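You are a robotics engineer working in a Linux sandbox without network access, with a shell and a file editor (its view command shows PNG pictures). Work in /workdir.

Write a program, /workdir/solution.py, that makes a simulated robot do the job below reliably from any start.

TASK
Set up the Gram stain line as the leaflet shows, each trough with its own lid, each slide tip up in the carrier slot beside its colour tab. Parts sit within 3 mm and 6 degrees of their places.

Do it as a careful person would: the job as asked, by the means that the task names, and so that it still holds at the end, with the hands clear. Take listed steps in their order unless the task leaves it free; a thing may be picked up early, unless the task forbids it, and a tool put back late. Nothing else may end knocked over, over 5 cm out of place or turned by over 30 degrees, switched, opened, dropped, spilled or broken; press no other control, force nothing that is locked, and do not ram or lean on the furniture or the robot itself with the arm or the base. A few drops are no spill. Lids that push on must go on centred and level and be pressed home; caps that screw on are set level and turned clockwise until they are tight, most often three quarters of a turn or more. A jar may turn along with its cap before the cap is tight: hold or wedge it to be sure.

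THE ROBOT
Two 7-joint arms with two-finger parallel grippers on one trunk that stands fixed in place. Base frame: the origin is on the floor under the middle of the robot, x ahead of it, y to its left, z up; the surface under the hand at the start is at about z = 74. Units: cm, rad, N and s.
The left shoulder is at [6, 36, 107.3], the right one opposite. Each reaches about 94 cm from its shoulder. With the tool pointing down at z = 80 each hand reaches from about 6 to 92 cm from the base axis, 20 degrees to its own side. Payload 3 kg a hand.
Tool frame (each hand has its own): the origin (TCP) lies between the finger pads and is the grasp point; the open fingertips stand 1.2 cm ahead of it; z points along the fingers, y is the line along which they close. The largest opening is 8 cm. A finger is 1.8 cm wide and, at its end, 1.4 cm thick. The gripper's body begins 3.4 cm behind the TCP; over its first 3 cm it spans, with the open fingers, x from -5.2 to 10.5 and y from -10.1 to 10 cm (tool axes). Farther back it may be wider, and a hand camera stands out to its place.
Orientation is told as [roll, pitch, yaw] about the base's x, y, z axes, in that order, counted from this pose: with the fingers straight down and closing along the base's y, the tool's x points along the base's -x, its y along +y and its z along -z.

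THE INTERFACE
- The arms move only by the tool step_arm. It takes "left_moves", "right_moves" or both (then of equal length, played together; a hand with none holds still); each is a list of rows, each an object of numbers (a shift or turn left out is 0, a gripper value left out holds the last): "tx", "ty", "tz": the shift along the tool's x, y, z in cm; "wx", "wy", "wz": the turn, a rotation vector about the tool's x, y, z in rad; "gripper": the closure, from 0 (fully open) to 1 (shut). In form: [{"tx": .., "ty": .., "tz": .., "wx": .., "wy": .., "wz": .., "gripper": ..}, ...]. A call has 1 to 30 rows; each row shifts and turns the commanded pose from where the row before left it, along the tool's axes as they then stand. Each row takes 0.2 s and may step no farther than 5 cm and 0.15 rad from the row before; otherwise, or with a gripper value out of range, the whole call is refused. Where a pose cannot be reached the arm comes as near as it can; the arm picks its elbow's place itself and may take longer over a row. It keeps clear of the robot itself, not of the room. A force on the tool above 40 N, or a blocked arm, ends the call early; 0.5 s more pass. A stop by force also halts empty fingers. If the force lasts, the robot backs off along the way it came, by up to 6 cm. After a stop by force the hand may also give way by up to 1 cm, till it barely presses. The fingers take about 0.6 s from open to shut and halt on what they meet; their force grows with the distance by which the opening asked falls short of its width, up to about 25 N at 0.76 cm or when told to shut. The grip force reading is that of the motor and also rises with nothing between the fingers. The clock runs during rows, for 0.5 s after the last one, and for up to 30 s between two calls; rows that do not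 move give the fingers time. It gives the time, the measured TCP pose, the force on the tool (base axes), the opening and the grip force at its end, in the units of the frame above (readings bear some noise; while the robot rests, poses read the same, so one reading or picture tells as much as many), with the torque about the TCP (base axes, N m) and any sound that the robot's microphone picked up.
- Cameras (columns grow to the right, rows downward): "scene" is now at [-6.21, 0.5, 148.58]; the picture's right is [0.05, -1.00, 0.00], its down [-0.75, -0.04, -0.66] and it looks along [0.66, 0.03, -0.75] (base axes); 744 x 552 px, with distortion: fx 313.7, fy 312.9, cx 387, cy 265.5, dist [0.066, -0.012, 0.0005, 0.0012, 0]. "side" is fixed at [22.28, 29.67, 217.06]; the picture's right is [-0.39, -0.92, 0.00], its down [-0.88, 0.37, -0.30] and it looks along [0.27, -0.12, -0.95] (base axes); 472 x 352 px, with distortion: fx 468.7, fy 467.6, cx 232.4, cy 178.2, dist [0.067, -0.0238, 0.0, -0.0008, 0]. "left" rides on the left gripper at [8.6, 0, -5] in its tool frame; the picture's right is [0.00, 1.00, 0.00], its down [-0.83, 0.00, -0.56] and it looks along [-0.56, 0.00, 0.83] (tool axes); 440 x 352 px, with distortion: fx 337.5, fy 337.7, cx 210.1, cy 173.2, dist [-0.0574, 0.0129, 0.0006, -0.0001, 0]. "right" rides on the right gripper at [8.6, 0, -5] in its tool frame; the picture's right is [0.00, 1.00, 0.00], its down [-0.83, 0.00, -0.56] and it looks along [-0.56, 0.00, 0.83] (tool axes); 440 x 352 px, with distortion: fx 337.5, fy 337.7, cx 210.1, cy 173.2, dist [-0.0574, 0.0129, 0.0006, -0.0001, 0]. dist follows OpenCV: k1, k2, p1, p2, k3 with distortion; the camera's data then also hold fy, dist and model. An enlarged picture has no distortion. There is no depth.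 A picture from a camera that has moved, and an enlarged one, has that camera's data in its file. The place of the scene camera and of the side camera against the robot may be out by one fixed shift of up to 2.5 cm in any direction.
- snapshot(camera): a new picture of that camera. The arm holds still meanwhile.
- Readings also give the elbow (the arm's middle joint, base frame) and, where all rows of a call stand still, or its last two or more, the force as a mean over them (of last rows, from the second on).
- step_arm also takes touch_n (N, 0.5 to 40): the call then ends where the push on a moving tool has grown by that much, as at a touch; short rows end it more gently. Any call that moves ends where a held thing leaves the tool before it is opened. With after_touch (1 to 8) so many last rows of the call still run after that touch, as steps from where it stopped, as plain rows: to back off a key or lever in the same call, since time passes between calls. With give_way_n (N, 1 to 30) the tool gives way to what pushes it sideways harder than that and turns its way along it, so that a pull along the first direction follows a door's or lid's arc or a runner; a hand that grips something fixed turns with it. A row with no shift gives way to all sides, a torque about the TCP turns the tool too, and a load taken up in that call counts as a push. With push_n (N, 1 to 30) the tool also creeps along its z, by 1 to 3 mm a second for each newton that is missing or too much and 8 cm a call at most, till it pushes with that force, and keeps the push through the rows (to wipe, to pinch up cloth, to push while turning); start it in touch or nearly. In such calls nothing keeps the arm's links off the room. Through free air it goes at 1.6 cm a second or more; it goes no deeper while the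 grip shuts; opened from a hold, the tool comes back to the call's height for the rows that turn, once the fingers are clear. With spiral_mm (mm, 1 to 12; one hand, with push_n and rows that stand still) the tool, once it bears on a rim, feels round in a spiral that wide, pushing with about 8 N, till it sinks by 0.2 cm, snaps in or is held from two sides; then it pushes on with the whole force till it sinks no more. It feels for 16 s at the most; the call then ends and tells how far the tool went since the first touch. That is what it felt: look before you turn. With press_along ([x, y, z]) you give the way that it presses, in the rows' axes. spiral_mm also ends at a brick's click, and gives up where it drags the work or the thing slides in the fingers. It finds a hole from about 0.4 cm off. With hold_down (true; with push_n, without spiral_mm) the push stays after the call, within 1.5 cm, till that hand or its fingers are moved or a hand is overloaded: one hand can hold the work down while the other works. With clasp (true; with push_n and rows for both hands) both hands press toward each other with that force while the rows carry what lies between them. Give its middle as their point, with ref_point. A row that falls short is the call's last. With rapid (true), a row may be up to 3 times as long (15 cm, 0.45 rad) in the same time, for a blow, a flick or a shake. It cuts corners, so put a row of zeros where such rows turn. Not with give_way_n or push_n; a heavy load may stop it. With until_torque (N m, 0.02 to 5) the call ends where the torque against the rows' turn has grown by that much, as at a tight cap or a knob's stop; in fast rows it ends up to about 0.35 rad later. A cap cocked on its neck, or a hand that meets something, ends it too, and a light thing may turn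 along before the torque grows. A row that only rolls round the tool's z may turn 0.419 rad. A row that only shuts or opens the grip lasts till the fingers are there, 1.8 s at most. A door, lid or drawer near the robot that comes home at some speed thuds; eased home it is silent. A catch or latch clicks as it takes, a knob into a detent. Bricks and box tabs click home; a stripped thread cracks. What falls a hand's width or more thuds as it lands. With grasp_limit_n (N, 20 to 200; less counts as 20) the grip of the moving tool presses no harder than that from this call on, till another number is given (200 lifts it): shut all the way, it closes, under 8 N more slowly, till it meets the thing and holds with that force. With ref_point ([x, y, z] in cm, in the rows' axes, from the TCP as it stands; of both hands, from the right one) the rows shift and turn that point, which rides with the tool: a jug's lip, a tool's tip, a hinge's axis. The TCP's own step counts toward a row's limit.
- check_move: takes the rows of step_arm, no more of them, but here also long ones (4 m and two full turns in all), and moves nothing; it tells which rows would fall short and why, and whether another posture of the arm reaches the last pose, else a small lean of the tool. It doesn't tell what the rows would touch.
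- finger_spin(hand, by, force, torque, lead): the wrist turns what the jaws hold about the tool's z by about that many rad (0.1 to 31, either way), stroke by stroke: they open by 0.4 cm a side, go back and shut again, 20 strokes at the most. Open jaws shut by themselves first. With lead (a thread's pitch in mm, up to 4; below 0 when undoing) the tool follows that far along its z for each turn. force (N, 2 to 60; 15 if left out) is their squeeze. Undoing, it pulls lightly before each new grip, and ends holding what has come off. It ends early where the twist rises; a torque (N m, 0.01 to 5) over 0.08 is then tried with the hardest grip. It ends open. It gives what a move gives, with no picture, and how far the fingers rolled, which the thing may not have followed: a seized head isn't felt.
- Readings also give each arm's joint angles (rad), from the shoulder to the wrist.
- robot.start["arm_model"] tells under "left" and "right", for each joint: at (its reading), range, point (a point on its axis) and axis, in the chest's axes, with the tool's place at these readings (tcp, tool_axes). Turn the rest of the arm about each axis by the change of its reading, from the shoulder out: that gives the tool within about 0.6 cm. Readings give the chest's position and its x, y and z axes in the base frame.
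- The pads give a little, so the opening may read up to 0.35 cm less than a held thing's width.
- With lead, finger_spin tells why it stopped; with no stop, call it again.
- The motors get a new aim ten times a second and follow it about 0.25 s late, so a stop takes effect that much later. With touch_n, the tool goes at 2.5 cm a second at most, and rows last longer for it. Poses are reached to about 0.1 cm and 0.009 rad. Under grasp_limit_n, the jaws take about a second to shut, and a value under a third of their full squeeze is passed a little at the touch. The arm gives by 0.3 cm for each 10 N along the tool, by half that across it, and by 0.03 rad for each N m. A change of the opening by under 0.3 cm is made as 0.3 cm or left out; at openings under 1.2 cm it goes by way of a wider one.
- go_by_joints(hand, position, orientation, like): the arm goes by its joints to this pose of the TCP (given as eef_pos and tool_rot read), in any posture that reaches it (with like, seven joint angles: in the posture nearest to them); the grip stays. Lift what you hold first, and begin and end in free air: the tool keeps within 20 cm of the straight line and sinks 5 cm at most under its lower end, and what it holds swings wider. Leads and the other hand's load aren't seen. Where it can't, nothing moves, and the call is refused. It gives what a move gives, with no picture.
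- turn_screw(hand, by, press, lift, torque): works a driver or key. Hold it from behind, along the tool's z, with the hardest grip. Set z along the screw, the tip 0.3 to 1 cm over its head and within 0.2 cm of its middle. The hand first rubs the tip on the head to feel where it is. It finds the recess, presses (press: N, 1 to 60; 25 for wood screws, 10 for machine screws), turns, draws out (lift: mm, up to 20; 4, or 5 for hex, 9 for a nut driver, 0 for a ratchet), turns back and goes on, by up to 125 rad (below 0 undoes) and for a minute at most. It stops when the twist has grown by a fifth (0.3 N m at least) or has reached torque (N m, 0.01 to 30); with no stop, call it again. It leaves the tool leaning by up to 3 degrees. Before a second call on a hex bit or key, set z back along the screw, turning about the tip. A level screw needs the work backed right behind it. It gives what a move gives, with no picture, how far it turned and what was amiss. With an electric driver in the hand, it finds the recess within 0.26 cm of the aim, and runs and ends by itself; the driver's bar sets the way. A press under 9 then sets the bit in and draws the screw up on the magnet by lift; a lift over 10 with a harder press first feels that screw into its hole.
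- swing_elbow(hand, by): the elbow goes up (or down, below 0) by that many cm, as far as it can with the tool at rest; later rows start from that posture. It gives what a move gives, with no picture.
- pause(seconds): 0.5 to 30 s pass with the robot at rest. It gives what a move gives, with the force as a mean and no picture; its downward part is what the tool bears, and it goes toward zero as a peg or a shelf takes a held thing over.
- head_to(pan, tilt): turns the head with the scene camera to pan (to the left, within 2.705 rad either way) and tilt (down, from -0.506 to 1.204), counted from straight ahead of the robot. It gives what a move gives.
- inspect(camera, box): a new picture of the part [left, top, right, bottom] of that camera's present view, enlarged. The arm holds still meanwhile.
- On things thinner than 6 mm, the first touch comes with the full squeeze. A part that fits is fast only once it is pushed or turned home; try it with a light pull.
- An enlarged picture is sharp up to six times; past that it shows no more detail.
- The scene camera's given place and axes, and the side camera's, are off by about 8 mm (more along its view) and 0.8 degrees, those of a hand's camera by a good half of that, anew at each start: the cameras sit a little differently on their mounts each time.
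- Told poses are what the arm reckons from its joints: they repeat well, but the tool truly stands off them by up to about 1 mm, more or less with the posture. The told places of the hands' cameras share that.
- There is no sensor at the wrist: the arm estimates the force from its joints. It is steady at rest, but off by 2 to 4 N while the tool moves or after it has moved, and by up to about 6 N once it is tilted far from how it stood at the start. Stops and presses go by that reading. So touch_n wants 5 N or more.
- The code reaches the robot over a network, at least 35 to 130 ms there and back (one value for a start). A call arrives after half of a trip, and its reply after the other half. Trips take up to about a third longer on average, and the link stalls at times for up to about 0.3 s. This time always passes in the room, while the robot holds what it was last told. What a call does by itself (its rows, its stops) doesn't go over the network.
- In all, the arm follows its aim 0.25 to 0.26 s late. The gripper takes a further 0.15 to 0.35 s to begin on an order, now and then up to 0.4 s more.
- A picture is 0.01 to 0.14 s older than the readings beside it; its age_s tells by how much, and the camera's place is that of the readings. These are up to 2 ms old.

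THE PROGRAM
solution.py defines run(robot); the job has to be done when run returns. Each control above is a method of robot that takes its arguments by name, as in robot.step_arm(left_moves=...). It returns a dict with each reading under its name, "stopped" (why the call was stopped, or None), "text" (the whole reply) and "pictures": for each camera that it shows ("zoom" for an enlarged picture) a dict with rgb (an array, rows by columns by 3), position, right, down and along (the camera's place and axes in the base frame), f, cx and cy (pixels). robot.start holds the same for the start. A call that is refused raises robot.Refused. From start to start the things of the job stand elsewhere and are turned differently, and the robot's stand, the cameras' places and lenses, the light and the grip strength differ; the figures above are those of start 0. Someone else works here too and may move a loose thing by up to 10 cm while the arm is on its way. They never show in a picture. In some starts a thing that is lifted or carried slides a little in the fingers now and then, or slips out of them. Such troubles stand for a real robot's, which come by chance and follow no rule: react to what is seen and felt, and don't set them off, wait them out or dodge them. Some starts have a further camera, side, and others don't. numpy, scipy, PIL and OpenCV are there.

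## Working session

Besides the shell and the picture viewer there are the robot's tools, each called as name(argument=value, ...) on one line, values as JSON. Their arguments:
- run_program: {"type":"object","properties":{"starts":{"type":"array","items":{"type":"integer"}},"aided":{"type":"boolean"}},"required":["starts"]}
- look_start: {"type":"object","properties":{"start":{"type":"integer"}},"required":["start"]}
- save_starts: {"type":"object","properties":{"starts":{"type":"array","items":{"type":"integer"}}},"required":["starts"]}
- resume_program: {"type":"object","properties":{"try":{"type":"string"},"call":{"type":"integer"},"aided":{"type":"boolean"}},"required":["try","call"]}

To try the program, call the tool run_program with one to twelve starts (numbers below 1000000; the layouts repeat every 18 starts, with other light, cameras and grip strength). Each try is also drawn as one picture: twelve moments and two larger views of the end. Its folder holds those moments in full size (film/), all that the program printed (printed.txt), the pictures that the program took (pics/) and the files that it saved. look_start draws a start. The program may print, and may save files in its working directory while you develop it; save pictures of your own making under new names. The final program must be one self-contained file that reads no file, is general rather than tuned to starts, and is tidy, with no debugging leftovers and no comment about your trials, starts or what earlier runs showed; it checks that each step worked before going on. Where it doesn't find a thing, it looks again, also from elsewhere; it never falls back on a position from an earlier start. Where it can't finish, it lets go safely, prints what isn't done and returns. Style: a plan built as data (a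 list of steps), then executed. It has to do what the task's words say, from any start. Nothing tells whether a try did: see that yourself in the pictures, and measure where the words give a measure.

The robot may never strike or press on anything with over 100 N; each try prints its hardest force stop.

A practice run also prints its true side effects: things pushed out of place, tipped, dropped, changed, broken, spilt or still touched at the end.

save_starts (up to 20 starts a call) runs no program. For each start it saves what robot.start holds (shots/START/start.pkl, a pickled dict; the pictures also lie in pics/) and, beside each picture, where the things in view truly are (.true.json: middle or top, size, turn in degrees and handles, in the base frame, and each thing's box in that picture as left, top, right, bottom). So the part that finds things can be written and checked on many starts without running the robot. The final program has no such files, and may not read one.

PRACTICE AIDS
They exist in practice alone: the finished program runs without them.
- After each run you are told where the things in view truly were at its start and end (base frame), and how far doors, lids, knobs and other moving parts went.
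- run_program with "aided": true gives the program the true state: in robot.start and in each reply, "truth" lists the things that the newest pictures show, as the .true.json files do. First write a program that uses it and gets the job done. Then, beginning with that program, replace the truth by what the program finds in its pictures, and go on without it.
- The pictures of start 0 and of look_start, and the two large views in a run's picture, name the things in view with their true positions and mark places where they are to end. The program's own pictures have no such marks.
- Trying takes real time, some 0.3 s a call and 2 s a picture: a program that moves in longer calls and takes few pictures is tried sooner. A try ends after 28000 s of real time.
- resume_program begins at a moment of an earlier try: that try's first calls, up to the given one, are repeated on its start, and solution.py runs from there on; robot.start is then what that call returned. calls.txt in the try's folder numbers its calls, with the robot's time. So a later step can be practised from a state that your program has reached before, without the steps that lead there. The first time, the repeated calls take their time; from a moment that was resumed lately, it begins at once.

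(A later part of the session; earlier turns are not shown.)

View /workdir/tmp/m0.png

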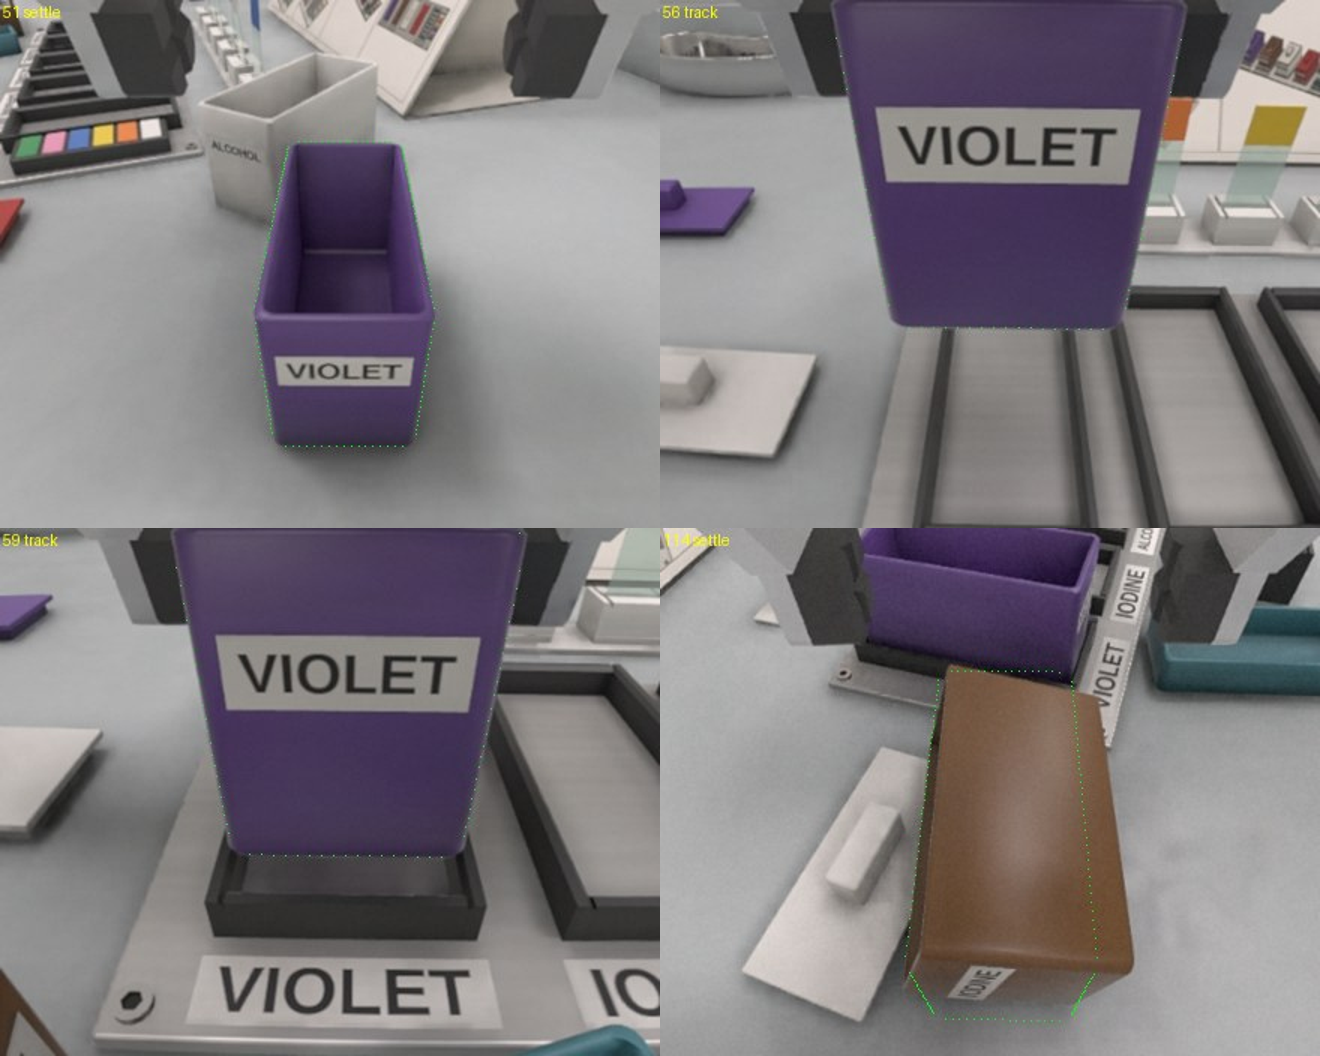

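```bash
cd /workdir; ls; wc -l src/*.py devtail.py dev.py; cat build.sh; cat src/a_head.py src/b_shapes.py
```

```text
__pycache__
build.sh
dev.py
devtail.py
lib0.py
meas.py
mont.py
ov.py
pics
pm.py
runs
shots
solution.py
src
start0
tmp
   78 src/a_head.py
  108 src/b_shapes.py
  298 src/c_vision.py
  173 src/d_hand.py
   68 src/e_parts.py
  179 src/f_scene.py
  275 src/g_job.py
   65 devtail.py
   64 dev.py
 1308 total
#!/bin/bash
cd /workdir; cat src/*.py > solution.py; if [ "$1" != final ]; then cat devtail.py >> solution.py; fi; python -m py_compile solution.py && python -m pyflakes solution.py 2>/dev/null | head
"""Sets up the Gram stain line: troughs, lids, drip pan, carrier and slides, in the leaflet's order.

Lengths are in cm, angles in rad, and poses are 4 x 4 matrices. Every part is found by fitting the
outline of its shape to a picture. The rack serves as the target that calibrates the cameras.
"""
import heapq
import itertools
from collections import namedtuple
from functools import lru_cache

import cv2
import numpy as np
from scipy.optimize import linear_sum_assignment
from scipy.spatial.transform import Rotation


# ---------------------------------------------------------------- poses

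def pose(shift=(0, 0, 0), turn=(0, 0, 0)):
    """The pose with this position and this rotation vector."""
    result = np.eye(4)
    result[:3, :3] = cv2.Rodrigues(np.array(turn, float))[0]
    result[:3, 3] = shift
    return result


def flat(x, y, z, yaw=0.0):
    return pose((x, y, z), (0, 0, yaw))


def nudge(six):
    return pose(six[:3], six[3:6])


def inv(frame):
    result = np.eye(4)
    result[:3, :3] = frame[:3, :3].T
    result[:3, 3] = -frame[:3, :3].T @ frame[:3, 3]
    return result


def apply(frame, points):
    return np.asarray(points, float) @ frame[:3, :3].T + frame[:3, 3]


def turn_of(frame):
    return Rotation.from_matrix(frame[:3, :3]).as_rotvec()


def yaw_of(frame):
    return float(np.arctan2(frame[1, 0], frame[0, 0]))


def tilt_of(frame):
    return float(np.arccos(np.clip(frame[2, 2], -1, 1)))


def wrap(angle, period=2 * np.pi):
    return (angle + period / 2) % period - period / 2


def raised(frame, height):
    return pose((0, 0, height)) @ frame


def unit(vectors):
    return vectors / (np.linalg.norm(vectors, axis=-1, keepdims=True) + 1e-12)


def ramp(values, zero, one):
    return np.clip((values - zero) / (one - zero), 0, 1)


def span(half, step):
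    count = int(round(half / step))
    return np.arange(-count, count + 1) * step


# ---------------------------------------------------------------- shapes

Block = namedtuple("Block", "low high colour upright_radius level_radius", defaults=(None, 0.0, 0.0))


def block(length, width, bottom, top, colour=None, x=0.0, y=0.0, radii=(0.0, 0.0)):
    return Block(np.array([x - length / 2, y - width / 2, bottom]),
                 np.array([x + length / 2, y + width / 2, top]), colour, *radii)


class Shape:
    """A thing made of blocks, with points strung along the edges of the blocks that have a colour."""

    def __init__(self, blocks, spacing=0.25):
        self.blocks = blocks
        self.lows = np.array([b.low for b in blocks])
        self.highs = np.array([b.high for b in blocks])
        self.colours = np.array([b.colour or "" for b in blocks])
        self.corners = np.array([list(itertools.product(*zip(b.low, b.high))) for b in blocks])
        rows = []
        for index, b in enumerate(blocks):
            for axis, ends in itertools.product(range(3), itertools.product((-1, 1), repeat=2)):
                trim = max(b.upright_radius, 0.15)
                length = b.high[axis] - b.low[axis] - 2 * trim
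                if b.colour is None or length < 0.3:
                    continue
                normals = np.delete(np.eye(3), axis, 0) * np.array(ends)[:, None]
                middle = (b.low + b.high) / 2 + normals.sum(0) * (b.high - b.low) / 2
                radius = b.upright_radius if axis == 2 else b.level_radius
                count = int(np.ceil(length / spacing))
                for offset in ((np.arange(count) + 0.5) / count - 0.5) * length:
                    rows.append((middle + offset * np.eye(3)[axis], np.eye(3)[axis], *normals, radius, index))
        if rows:
            self.points, self.alongs, self.firsts, self.seconds, self.radii, self.owners = map(np.array, zip(*rows))

    def cast(self, eye, targets, grow=0.0):
        """For the rays from the eye through the targets: how far on (1 = the target) they first hit, and what."""
        rays = (targets - eye)[:, None, :] + 1e-9
        near, far = (self.lows - grow - eye) / rays, (self.highs + grow - eye) / rays
        enter, leave = np.minimum(near, far).max(2), np.maximum(near, far).min(2)
        enter = np.where((enter < leave) & (enter > 0), enter, np.inf)
        return enter.min(1), enter.argmin(1)

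    def distance(self, points):
        """The least distance between the blocks and points given in the shape's frame."""
        beyond = np.maximum(self.lows - points[:, None], points[:, None] - self.highs).clip(0)
        return float(np.sqrt((beyond ** 2).sum(2).min()))


def gap(shape, place, other, other_place, enough=3.0):
    """The distance between two shapes, up to `enough`. The edges of the second one must bear points."""
    relative = inv(place) @ other_place
    corners = apply(relative, other.corners).reshape(-1, 3)
    if max((corners.min(0) - shape.highs.max(0)).max(), (shape.lows.min(0) - corners.max(0)).max()) > enough:
        return enough
    return min(enough, shape.distance(np.vstack([corners, apply(relative, other.points)])),
               other.distance(apply(inv(relative), shape.corners).reshape(-1, 3)))


# The frame of a thing lies in the middle of its underside; that of the rack on the floor of its middle bay.
BENCH_HEIGHT = 74.0
PLATE = 0.45
RIM = 1.12
BAYS = [7.6 * (2 - index) for index in range(5)]
TAB_ROW = -20.1
SLOTS = [1.5 * (2.5 - index) for index in range(6)]
HOLDERS = [5.6 * (2.5 - index) for index in range(6)]
SLIDE_FOOT = 0.8


def rack_shape():
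    blocks = [block(9.52, 3.34, 0, 1.0, "black", y=TAB_ROW)]
    for y, side in itertools.product(BAYS, (-1, 1)):
        for bottom, top, wall in ((0, RIM - 0.3, 0.44), (RIM - 0.3, RIM, 0.32)):
            blocks.append(block(11.75, wall, bottom, top, "black", y=y + side * (5.76 - wall) / 2))
            blocks.append(block(wall, 5.76, bottom, top, "black", x=side * (11.75 - wall) / 2, y=y))
    return Shape(blocks, 0.6)


def tray_shape(colour, height):
    return Shape([block(10.8, 4.8, 0, height, colour, radii=(0.32, 0.1))])


def lid_shape(colour):
    return Shape([block(10.1, 4.1, 0, 0.7), block(10.8, 4.8, 0.7, 1.0, colour, radii=(0.1, 0.07)),
                  block(3.6, 1.4, 1.0, 2.6, colour, radii=(0.1, 0.07))])


def slide_shape(colour):
    return Shape([block(0.1, 2.6, 0, 5.4, "glass"), block(0.1, 2.6, 5.4, 7.6, colour)], 0.12)


def finger_blocks(opening):
    taper = ((1.4, -0.9, 1.2), (1.8, -1.7, -0.9), (2.25, -2.6, -1.7), (2.7, -3.4, -2.6))
    return [block(1.8, thickness, back, front, y=side * (opening + thickness) / 2)
            for side in (-1, 1) for thickness, back, front in taper]


RACK = rack_shape()
RACK_PLATE = Shape([block(14.2, 40.7, -PLATE, -0.1, "white", x=-0.7, y=-1.35)], 1.0)
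STAND = Shape([block(3.25, 34.7, 0, 0.3, "white")] + [block(2.25, 3.6, 0.3, 2.4, "white", y=y) for y in HOLDERS], 0.4)
LEAFLET = Shape([block(0.3, 42, 0, 30, "paper")], 1.0)
LEAFLET_LEAN = pose(turn=(0, 0.52, 0))
# The gripper without its fingers, in the tool's frame: body, cable block, camera and wrist.
PALM = Shape([block(4.1, 20.4, -11, -3.4), block(3.2, 3.6, -8.3, -4.4, x=-3.6),
              block(9.1, 2.8, -8.2, -4.7, x=6.55), block(10, 10, -22, -11)])
```

```bash
cd /workdir; cat src/c_vision.py
```

```text
# ---------------------------------------------------------------- seeing

# Hue (degrees), its tolerance and the least saturation, once the bench has been balanced to grey.
HUES = {"red": (1, 11, 0.4), "brown": (27, 13, 0.3), "purple": (270, 28, 0.25), "teal": (188, 22, 0.25),
        "green": (135, 32, 0.3), "pink": (331, 20, 0.2), "blue": (225, 20, 0.3), "yellow": (47, 11, 0.4),
        "orange": (22, 11, 0.45)}
# Brightness and two colour differences, the latter weighted up because shading leaves them alone.
CONTRAST_AXES = np.array([[0.33, 0.34, 0.33], [1.2, 0, -1.2], [0.8, -1.6, 0.8]], np.float32)

Outline = namedtuple("Outline", "points alongs outwards colours")


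def likeness(rgb, colour):
    """How well balanced pixels (the bench is 1, 1, 1) agree with a colour, from 0 to 1."""
    high, low, light = rgb.max(-1), rgb.min(-1), rgb.mean(-1)
    saturation = (high - low) / (high + 0.06)
    if colour == "black":
        return ramp(light, 0.68, 0.45) * ramp(saturation, 0.4, 0.22)
    warmth = (rgb[..., 0] - rgb[..., 2]) / (light + 0.06)
    if colour == "white":
        return ramp(warmth, 0.015, 0.06) * ramp(saturation, 0.3, 0.2) * ramp(light, 0.35, 0.55)
    if colour == "paper":
        return ramp(warmth, 0.055, 0.09)
    if colour == "glass":
        return ramp(light, 0.3, 0.45)
    hue = cv2.cvtColor(rgb.reshape(-1, 1, 3), cv2.COLOR_RGB2HSV)[:, 0, 0].reshape(light.shape)
    middle, tolerance, least = HUES[colour]
    off = np.abs(wrap(hue - middle, 360))
    return ramp(off, 1.4 * tolerance, 0.8 * tolerance) * ramp(saturation, 0.6 * least, least)


def contrast(first, second):
    """The difference between two colours, as a share of their brightness."""
    return np.linalg.norm((first - second) @ CONTRAST_AXES.T, axis=-1) / ((first + second).mean(-1) / 2 + 0.25)


def camera_pose(picture):
    axes = np.column_stack([picture["right"], picture["down"], picture["along"]])
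    return pose(picture["position"], Rotation.from_matrix(axes).as_rotvec())


class View:
    """A picture, balanced so that the bench is grey, and the camera that took it."""

    def __init__(self, picture, correction, bench_colour):
        self.told = camera_pose(picture)
        self.pose = self.told @ correction
        self.focal = np.array([picture["f"], picture.get("fy", picture["f"])])
        self.centre = np.array([picture["cx"], picture["cy"]])
        self.distortion = np.array(picture.get("dist", np.zeros(5)), float)
        self.rgb = (picture["rgb"] / np.asarray(bench_colour)).astype(np.float32)
        self.size = np.array(self.rgb.shape[1::-1])
        self.things = []
        self.cache = {}

    def project(self, points, frame=None):
        """The pixels of points given in the base frame, or in `frame` as seen from the camera."""
        seen = apply(inv(self.pose) if frame is None else frame, points)
        plane = np.clip(seen[..., :2] / np.maximum(seen[..., 2:], 1e-3), -2, 2)
        x, y = plane[..., 0], plane[..., 1]
        k1, k2, p1, p2, k3 = self.distortion
        r = np.minimum(x * x + y * y, 2.5)
        gain = 1 + r * (k1 + r * (k2 + r * k3))
        bent = [x * gain + 2 * p1 * x * y + p2 * (r + 2 * x * x), y * gain + p1 * (r + 2 * y * y) + 2 * p2 * x * y]
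        return np.stack(bent, -1) * self.focal + self.centre

    def contains(self, pixels, border=3):
        return ((pixels >= border) & (pixels <= self.size - 1 - border)).all(-1)

    def pixel_size(self, point):
        return float(np.linalg.norm(point - self.pose[:3, 3]) / self.focal[0])

    def layer(self, blur, colour=None):
        """The blurred picture, or its likeness to a colour."""
        key = (round(blur, 1), colour)
        if key not in self.cache:
            self.cache[key] = (likeness(self.layer(blur), colour).astype(np.float32) if colour
                               else cv2.GaussianBlur(self.rgb, (0, 0), key[0]))
        return self.cache[key]

    def sample(self, pixels, blur, colour=None):
        image = self.layer(blur, colour)
        spots = np.asarray(pixels, np.float32).reshape(-1, 2)
        padded = np.resize(spots, (len(spots) // 1024 + 1, 1024, 2))
        values = cv2.remap(image, padded, None, cv2.INTER_LINEAR, borderMode=cv2.BORDER_REPLICATE)
        return values.reshape((-1,) + image.shape[2:])[:len(spots)].reshape(pixels.shape[:-1] + image.shape[2:])

    def hidden(self, points, owner):
        """Which points of a shape lie behind the other things that are known to stand in the picture."""
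        result = np.zeros(len(points), bool)
        for shape, place in self.things:
            if shape is not owner:
                local = inv(place)
                result |= shape.cast(apply(local, self.pose[:3, 3]), apply(local, points), 0.08)[0] < 0.985
        return result

    def silhouette(self, shape, place, level, middle, half, cell):
        """A map of the level plane round `middle`, with ones where the shape covers it as seen from the camera."""
        eye, corners = self.pose[:3, 3], apply(place, shape.corners)
        spots = eye[:2] + (corners[..., :2] - eye[:2]) * (eye[2] - level) / np.maximum(eye[2] - corners[..., 2:], 1)
        count = int(round(half / cell))
        mask = np.zeros((2 * count + 1, 2 * count + 1), np.uint8)
        for polygon in ((spots - middle)[..., ::-1] / cell + count).clip(-9999, 9999):
            cv2.fillConvexPoly(mask, cv2.convexHull((16 * polygon).astype(np.int32)), 1, shift=4)
        return mask


def match(view, shape, place, reach, yaws, cell=0.4):
    """Shifts a shape by up to `reach` and turns it by each yaw till its colour fills its silhouette and ends there.

    Returns the best pose and its score, which is 1 at the most.
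    """
    colour, middle, level = shape.colours[-1], place[:2, 3], place[2, 3]
    eye, top = view.pose[:3, 3], apply(place, shape.corners)[..., 2].max()
    stretch = (eye[2] - level) / max(eye[2] - top, 5)
    half = stretch * np.linalg.norm(shape.corners[..., :2], axis=-1).max() + 3 * cell
    half = cell * np.ceil((half + (stretch - 1) * np.linalg.norm(middle - eye[:2])) / cell)
    axis = span(reach + half, cell)
    ground = np.stack(np.broadcast_arrays(middle[0] + axis[:, None], middle[1] + axis, level), -1)
    pixels = view.project(ground)
    fill = view.sample(pixels, max(0.6, 0.3 * cell / view.pixel_size(place[:3, 3])), colour) * view.contains(pixels, 0)
    for other, other_place in view.things:
        if other is not shape and (colour in other.colours or other is LEAFLET):
            fill *= 1 - view.silhouette(other, other_place, level, middle, axis[-1], cell)
    best = (place, 0.0)
    for yaw in yaws if fill.sum() * cell ** 2 > 12 else ():
        turned = pose(place[:3, 3]) @ pose(turn=(0, 0, yaw)) @ pose(turn=turn_of(place))
        inside = view.silhouette(shape, turned, level, middle, half, cell)
        band = cv2.dilate(inside, np.ones((5, 5), np.uint8)) - inside
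        scores = cv2.matchTemplate(fill, (inside / inside.sum() - band / band.sum()).astype(np.float32), cv2.TM_CCORR)
        if scores.max() > best[1]:
            shift = (np.array(np.unravel_index(scores.argmax(), scores.shape)) - len(scores) // 2) * cell
            best = (pose((*shift, 0)) @ turned, float(scores.max()))
    return best


def outline(view, shape, place):
    """The points of a shape's edges at which its colour ends in this view, in the shape's frame."""
    eye = apply(inv(place), view.pose[:3, 3])
    rays = unit(shape.points - eye)
    keep = np.flatnonzero((rays * shape.firsts).sum(1) * (rays * shape.seconds).sum(1) < 0)
    corners, alongs, radii = shape.points[keep], shape.alongs[keep], shape.radii[keep, None]
    away = shape.firsts[keep] + shape.seconds[keep]
    outwards = unit(np.cross(alongs, rays[keep]))
    outwards *= np.sign((outwards * away).sum(1, keepdims=True))
    colours = shape.colours[shape.owners[keep]]
    reach, struck = shape.cast(eye, corners + outwards * max(0.04, 2 * view.pixel_size(place[:3, 3])))
    covered = shape.cast(eye, corners, -0.01)[0] < 0.995
    merged = np.isfinite(reach) & (shape.colours[struck] == colours)
    points = corners + radii * (outwards - away)
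    world = apply(place, points)
    shown = ~covered & ~merged & view.contains(view.project(world)) & ~view.hidden(world, shape)
    return Outline(points[shown], alongs[shown], outwards[shown], colours[shown])


def edge_normals(view, line, seen):
    """The pixels of an outline and the unit vectors in the picture that point out of it."""
    pixels = view.project(line.points, seen)
    along = unit(view.project(line.points + 0.02 * line.alongs, seen) - pixels)
    normals = along[:, ::-1] * [1, -1]
    outward = view.project(line.points + 0.02 * line.outwards, seen) - pixels
    return pixels, normals * np.where((normals * outward).sum(1) < 0, -1, 1)[:, None]


def plausibility(view, colours, inner, outer, blur):
    """How far the pixels on the two sides of an edge suit the colour that should end there."""
    result = np.zeros(inner.shape[:-1], np.float32)
    for colour in set(colours):
        own = colours == colour
        doubt = {"white": 0.5, "glass": 0.0}.get(colour, 0.85)
        result[own] = ((0.1 + 0.9 * view.sample(inner[own], blur, colour))
                       * (1 - doubt * view.sample(outer[own], blur, colour)))
    return result


def rate(view, shape, place, trials, slack, most=120):
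    """Rates trial poses near `place` from 0 to 1, by the edges found within `slack` pixels of their outline."""
    line = outline(view, shape, place)
    if len(line.points) < 8:
        return np.zeros(len(trials))
    line = Outline(*(field[::len(line.points) // most + 1] for field in line))
    camera = inv(view.pose)
    normals = edge_normals(view, line, camera @ place)[1][:, None, :]
    moved = np.einsum("tij,nj->nti", trials[:, :3, :3], line.points) + trials[:, :3, 3]
    pixels = view.project(moved, camera)
    inner, outer, blur = pixels - slack * normals, pixels + slack * normals, max(0.8, 0.45 * slack)
    step = contrast(view.sample(inner, blur), view.sample(outer, blur))
    clear = np.where(np.isin(line.colours, ("white", "glass")), 0.08, 0.35)[:, None]
    evidence = step / (step + 0.3 * clear) * plausibility(view, line.colours, inner, outer, blur)
    return (evidence * view.contains(pixels, 0)).mean(0)


def narrow_down(view, shape, locate, spread):
    """A rough search for the parameters, expected within `spread` of zero, that `locate` turns into a shape's pose."""
    random = np.random.default_rng(0)
    best = np.zeros(len(spread))
    for width, slack in ((1.2, 9), (0.6, 6), (0.3, 4), (0.15, 3)):
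        trials = np.vstack([best, best + width * np.asarray(spread) * random.standard_normal((300, len(spread)))])
        scores = rate(view, shape, locate(best), np.array([locate(trial) for trial in trials]), slack)
        best = trials[(scores - 0.004 * ((trials / np.maximum(spread, 1e-6)) ** 2).sum(1)).argmax()]
    return best


def find_edges(view, line, seen, reach):
    """Looks across an outline for the true edge: its pixels, the normals and a weight for each."""
    pixels, normals = edge_normals(view, line, seen)
    offsets = span(reach + 1, 0.5)
    across = pixels[:, None] + offsets[:, None] * normals[:, None]
    lengthwise = span(3, 1)[:, None] * (normals[:, ::-1] * [1, -1])[:, None]
    profile = view.sample(across[:, :, None] + lengthwise[:, None], 0.6).mean(2)
    change = np.linalg.norm((profile[:, 2:] - profile[:, :-2]) @ CONTRAST_AXES.T, axis=-1)
    strength = change / (profile.mean((1, 2))[:, None] + 0.25)
    spots, offsets = across[:, 2:-2], offsets[2:-2]
    before, here, after = strength[:, :-2], strength[:, 1:-1], strength[:, 2:]
    suits = plausibility(view, line.colours, spots - 2.2 * normals[:, None], spots + 2.2 * normals[:, None], 0.8)
    merit = (here > before) * (here >= after) * np.sqrt(here) * suits * np.exp(-0.5 * (offsets / reach) ** 2)
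    best = (np.arange(len(pixels)), merit.argmax(1))
    fraction = 0.5 * (after[best] - before[best]) / np.maximum(2 * here[best] - after[best] - before[best], 1e-6)
    found = pixels + (offsets[best[1]] + 0.5 * np.clip(fraction, -0.5, 0.5))[:, None] * normals
    weights = ramp(here[best], 0.008, 0.03) * ramp(suits[best], 0.03, 0.3) * (merit[best] > 0)
    return found, normals, weights * view.contains(found)


def fit(sights, spread, reaches=(5, 3, 2), start=None):
    """Finds the parameters that lay outlines on edges.

    A sight is (view, shape, locate); locate(parameters) gives the poses of the camera and of the shape.
    The parameters are expected within `spread` of zero. Returns them, and for each sight the share of
    its outline that lies on an edge.
    """
    spread = np.asarray(spread, float)
    free = np.flatnonzero(spread)
    values = np.zeros(len(spread)) if start is None else np.array(start, float)

    def misses(parameters):
        parts = []
        for (view, _, locate), (line, found, normals, _) in zip(sights, matches):
            camera, place = locate(parameters)
            parts.append(((view.project(line.points, inv(camera) @ place) - found) * normals).sum(1))
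        return parts

    for reach in reaches:
        matches = []
        for view, shape, locate in sights:
            camera, place = locate(values)
            line = outline(view, shape, view.pose @ inv(camera) @ place)
            edges = (find_edges(view, line, inv(camera) @ place, reach) if len(line.points)
                     else (np.zeros((0, 2)), np.zeros((0, 2)), np.zeros(0)))
            matches.append((line, *edges))
        trust = np.concatenate([match[3] for match in matches])
        for scale in (0.5 * reach, 0.35 * reach, 0.25 * reach, 0.25 * reach):
            miss = np.concatenate(misses(values))
            slopes = np.column_stack([(np.concatenate(misses(values + 1e-4 * np.eye(len(spread))[k])) - miss) / 1e-4
                                      for k in free])
            weighted = slopes.T * (0.5 * trust / (1 + (miss / scale) ** 2))
            stiffness = 1 / spread[free] ** 2
            values[free] -= np.linalg.solve(weighted @ slopes + np.diag(stiffness),
                                            weighted @ miss + stiffness * values[free])
    shares = [float((match[3] * (np.abs(miss) < 1.3)).sum() / max(len(miss), 20))
              for match, miss in zip(matches, misses(values))]
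    return values, shares


def settle(view, shape, place, spread, reaches=(4, 3, 2)):
    """Fits a shape that stands within `spread` of a pose. Returns its pose and the share of its outline that fits."""
    values, shares = fit([(view, shape, lambda v: (view.pose, place @ nudge(v)))], spread, reaches)
    return place @ nudge(values), shares[0]


def track(view, shape, place, spread, pivot=None):
    """As settle, for a shape whose outline may lie many pixels off. The spread is along the axes of the pivot."""
    pivot = place if pivot is None else pivot
    offset = inv(pivot) @ place
    start = narrow_down(view, shape, lambda v: pivot @ nudge(v) @ offset, spread)
    values, shares = fit([(view, shape, lambda v: (view.pose, pivot @ nudge(v) @ offset))], spread, start=start)
    return pivot @ nudge(values) @ offset, shares[0]


def read_colours(view, patches, names):
    """Shares out the colour names among patches of points. Returns them in that order, and the poorest likeness."""
    table = np.array([[view.sample(view.project(patch), 1.0, name).mean() for name in names] for patch in patches])
    rows, columns = linear_sum_assignment(-table)
    return [names[column] for column in columns], table[rows, columns].min()


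def search(view, shape, middles, reach):
    """Looks for an upright shape, turned any way, within `reach` of the poses. Returns the best pose and its merit."""
    half_turn = np.arange(12) * np.pi / 12
    leads = sorted((match(view, shape, middle, reach, half_turn, 0.5) for middle in middles), key=lambda m: -m[1])
    best = (None, 0.0)
    for place, score in leads[:3]:
        if score > 0.25:
            place, score = match(view, shape, place, 1.5, span(0.2, 0.04), 0.25)
            place, share = settle(view, shape, place, (0.4, 0.4, 0, 0, 0, 0.05), (6, 4, 2))
            best = max(best, (place, score * share), key=lambda m: m[1])
    return best
```

```bash
cd /workdir; cat src/d_hand.py src/e_parts.py
```

```text
# ---------------------------------------------------------------- moving

DOWN = pose(turn=(0, np.pi, 0))
CAMERA_MOUNT = np.array([[0, -0.8271, -0.562, 8.615], [1, 0, 0, 0], [0, -0.562, 0.8271, -5], [0, 0, 0, 1]])
FULL_OPENING = 8.0
TOUCH = 7.0


class Trouble(Exception):
    """Something did not go as it should."""


def tool_pose(x, y, z, roll=0.0, pitch=0.0, yaw=0.0):
    return pose((x, y, z), Rotation.from_euler("xyz", (roll, pitch, yaw)).as_rotvec()) @ DOWN


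def backed(tool, distance):
    return tool @ pose((0, 0, -distance))


def at_height(frame, height):
    return raised(frame, height - frame[2, 3])


def rows_between(poses):
    steps = [inv(before) @ after for before, after in zip(poses, poses[1:])]
    return [dict(zip(("tx", "ty", "tz", "wx", "wy", "wz"), map(float, (*step[:3, 3], *turn_of(step)))))
            for step in steps]


@lru_cache(maxsize=None)
def gripper_shape(opening):
    return Shape(PALM.blocks + finger_blocks(opening))


class Camera:
    """What is known about one camera: how it sits on its mount and how it shows the bench."""

    def __init__(self):
        self.correction = np.eye(4)
        self.bench_colour = np.ones(3)

    def view(self, picture):
        return View(picture, self.correction, self.bench_colour)

    def balance(self, picture, points):
        """Takes the prevailing colour at these points for that of the bench."""
        view = View(picture, self.correction, np.ones(3))
        pixels = view.project(points)
        colours = view.sample(pixels, 1.5)[view.contains(pixels)]
        if len(colours) < 20:
            return
        chosen = colours
        for tolerance in (0.5, 0.25, 0.15):
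            apart = contrast(colours / np.median(chosen, 0).clip(1), np.ones(3))
            chosen = colours[apart <= max(tolerance, np.quantile(apart, 0.2))]
        self.bench_colour = chosen.mean(0).clip(1)


class Hand:
    """One arm with its gripper and camera. `aim` is the pose that the tool was last sent to."""

    def __init__(self, robot, name):
        self.robot, self.name = robot, name
        self.side = 1 if name == "left" else -1
        self.shoulder = np.add(robot.start["chest position"], robot.start["arm_model"][name]["point"][0])
        self.rest = tool_pose(self.shoulder[0] + 26, self.shoulder[1] + 14 * self.side, BENCH_HEIGHT + 30)
        self.camera = Camera()
        self.load = self.held = None
        self.read(robot.start)
        self.aim = self.measured

    def read(self, reply):
        self.measured = tool_pose(*reply[self.name + "_eef_pos"], *reply[self.name + "_tool_rot"])
        self.opening = reply[self.name + "_opening"]
        self.force = np.array(reply[self.name + "_force"])

    def shape(self):
        return gripper_shape(round(self.opening, 1))

    def easy_yaw(self, tool):
        """The yaw at which the wrist stands in the middle of its range."""
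        x, y = tool[:2, 3] - self.shoulder[:2]
        return np.arctan2(y, x) - self.side * np.pi / 4

    def coordinates(self, tool):
        roll, pitch, yaw = Rotation.from_matrix((tool @ DOWN)[:3, :3]).as_euler("xyz")
        easy = self.easy_yaw(tool)
        return np.array([*tool[:3, 3], roll, pitch, easy + wrap(yaw - easy)])

    def strain(self, tool):
        """How awkward a tool pose is for the arm: 0 if it is easy, infinite if it is out of reach."""
        flange = backed(tool, 20.7)[:3, 3] - self.shoulder
        along = flange @ tool[:3, 2]
        stretch = np.hypot(along, np.linalg.norm(flange - along * tool[:3, 2]) - 8.8)
        twist = abs(wrap(yaw_of(tool @ DOWN) - self.easy_yaw(tool)))
        if stretch > 70.5 or twist > 2.6:
            return np.inf
        return float(1.5 * ramp(stretch, 66, 70.5) + 2 * ramp(stretch, 28, 18) + 1.5 * ramp(twist, 1.6, 2.6))

    def leg(self, start, end, stride):
        """The poses along a straight way that begins and ends gently and never winds the wrist past its range."""
        first, last = self.coordinates(start), self.coordinates(end)
        length = max(np.linalg.norm((last - first)[:3]) / stride, np.linalg.norm((last - first)[3:]) / 0.125)
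        if length < 0.002:
            return []
        count = int(np.ceil(length)) + 2
        speeds = np.minimum(np.arange(1, count + 1), np.arange(count, 0, -1)).clip(max=3)
        return [tool_pose(*(first + share * (last - first))) for share in np.cumsum(speeds) / speeds.sum()]

    def can_follow(self, waypoints):
        poses = [self.aim]
        for waypoint in waypoints:
            way = self.leg(poses[-1], waypoint, 20)
            poses += way[:-1][3::8] + [waypoint]
        reply = self.robot.check_move(**{self.name + "_moves": rows_between(poses)[:30]})
        return "fall short" not in reply["text"]

    def play(self, poses, opening=None, **options):
        """Takes the tool through the poses. Returns whether a touch ended that."""
        rows = rows_between([self.aim] + poses)
        if opening is not None:
            rows[0]["gripper"] = float(1 - opening / FULL_OPENING)
        reply = self.robot.step_arm(**{self.name + "_moves": rows}, **options)
        self.read(reply)
        miss = inv(poses[-1]) @ self.measured
        short = np.linalg.norm(miss[:3, 3]) > 0.6 or np.linalg.norm(turn_of(miss)) > 0.04
        self.aim = self.measured if reply["stopped"] or short else poses[-1]
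        if reply["stopped"] and "left the tool" in reply["stopped"]:
            raise Trouble(f"it slipped out of the {self.name} hand")
        if reply["stopped"] and "touch_n" in options:
            return True
        if reply["stopped"] or short:
            raise Trouble(f"the {self.name} arm was stopped or fell short ({reply['stopped']})")
        return False

    def move(self, waypoints, stride=4.5, opening=None):
        """Goes through the waypoints in free air."""
        queue, start = [], self.aim
        for waypoint in waypoints:
            way, start = self.leg(start, waypoint, stride), waypoint
            if queue and len(queue) + len(way) > 29:
                self.play(queue, opening)
                queue = []
            queue += way
            while len(queue) > 29:
                self.play(queue[:29], opening)
                queue = queue[29:]
        self.play(queue + [start], opening)

    def feel(self, target, stride=0.5, touch=TOUCH):
        """Goes slowly toward a pose. Returns whether it met something on the way."""
        first, last = self.coordinates(self.aim), self.coordinates(target)
        count = int(max(np.linalg.norm((last - first)[:3]) / stride, np.linalg.norm((last - first)[3:]) / 0.04)) + 1
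        poses = [tool_pose(*(first + share * (last - first))) for share in np.arange(1, count + 1) / count]
        return any(self.play(poses[index:index + 30], touch_n=touch) for index in range(0, count, 30))

    def grip(self, opening, **options):
        row = {"gripper": float(np.clip(1 - opening / FULL_OPENING, 0, 1))}
        self.read(self.robot.step_arm(**{self.name + "_moves": [row]}, **options))

    def picture(self):
        """A picture from the hand's camera. Its pose also tells that of the tool, more finely than the readings."""
        picture = self.robot.snapshot(camera=self.name)["pictures"][self.name]
        self.aim = camera_pose(picture) @ inv(CAMERA_MOUNT)
        return picture

    def facing(self, target, distance, yaw, pitch):
        """The tool pose from which the camera looks straight at a point."""
        tool = tool_pose(0, 0, 0, 0, pitch, yaw)
        return pose(target - apply(tool @ CAMERA_MOUNT, (0, 0, distance))) @ tool


# ---------------------------------------------------------------- the parts

HALF_TURN = flat(0, 0, 0, np.pi)

Grip = namedtuple("Grip", "tcp width cost")
# entry: how deep the part sinks into its seat; room: how much wider the fingers open; squeeze: their force limit.
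Kind = namedtuple("Kind", "make_shape grips entry room squeeze", defaults=(1.2, 200))


def grips(width, tips, offsets, yaw=0.0, cost=0.0):
    """Ways to take a part by two faces `width` apart, with the fingertips down to the height `tips` on it."""
    result = []
    for offset, lean in itertools.product(offsets, (0, -0.1, 0.1, -0.2, 0.2, -0.3, 0.3, -0.42, 0.42)):
        tcp = tool_pose(offset, 0, tips + 1.2 * np.cos(lean) + 0.9 * abs(np.sin(lean)), 0, lean, yaw)
        result += [Grip(side @ tcp, width, cost + 3 * abs(lean) + 0.1 * abs(offset)) for side in (np.eye(4), HALF_TURN)]
    return result


KINDS = {
    "trough": Kind(lambda colour: tray_shape(colour, 6.0), grips(4.8, 4.1, (0, -1.7, 1.7, -3.3, 3.3)), RIM),
    "lid": Kind(lid_shape, grips(1.4, 1.25, (0, -0.8, 0.8)) + grips(3.6, 1.25, (0,), np.pi / 2, 0.8), 0.7),
    "drip pan": Kind(lambda colour: tray_shape(colour, 2.2),
                     grips(4.8, 1.35, (0, -3.3, 3.3)) + grips(0.3, 1.35, (-5.25, 5.25), np.pi / 2), RIM),
    "carrier": Kind(lambda colour: Shape([block(9.9, 3.6, 0, 3.4, colour)]),
                    grips(3.6, 2.2, (0, -2, 2, -4, 4)), 1.9, room=0.8),
    "slide": Kind(slide_shape, grips(2.6, 5.95, (0,)), 3.0, squeeze=20),
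}

# The part of this kind and colour goes to `seat`, which is a pose on the rack, once `after` is in its place.
Step = namedtuple("Step", "kind colour seat after")


def make_plan(tab_colours):
    """The leaflet's steps. The slides go in from the far slot to the near one, each beside the tab of its colour."""
    stains = list(zip(("purple", "brown", "white", "red"), BAYS))
    return ([Step("trough", colour, flat(0, bay, 0), None) for colour, bay in stains]
            + [Step("lid", colour, flat(0, bay, 5.3), ("trough", colour)) for colour, bay in stains]
            + [Step("drip pan", "teal", flat(0, BAYS[4], 0), None),
               Step("carrier", "black", flat(0, BAYS[4], 0.3), ("drip pan", "teal"))]
            + [Step("slide", colour, flat(slot, BAYS[4], 0.7), ("carrier", "black"))
               for colour, slot in zip(tab_colours, SLOTS)])


class Part:
    """A loose part, its step of the plan, and where it was last seen (None if that is not known)."""

    def __init__(self, step):
        self.step, self.kind = step, KINDS[step.kind]
        self.name = f"{step.colour} {step.kind}"
        self.shape = self.kind.make_shape(step.colour)
        self.is_slide = step.kind == "slide"
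        self.place = None
        self.seated = False


def lowest(shape, place):
    return apply(place, shape.corners)[..., 2].min()


def highest(shape, place):
    return apply(place, shape.corners)[..., 2].max()


def turned_like(place, reference):
    """The pose, or the same turned end for end, whichever is more like the reference."""
    return place if place[:3, 0] @ reference[:3, 0] >= 0 else place @ HALF_TURN
```

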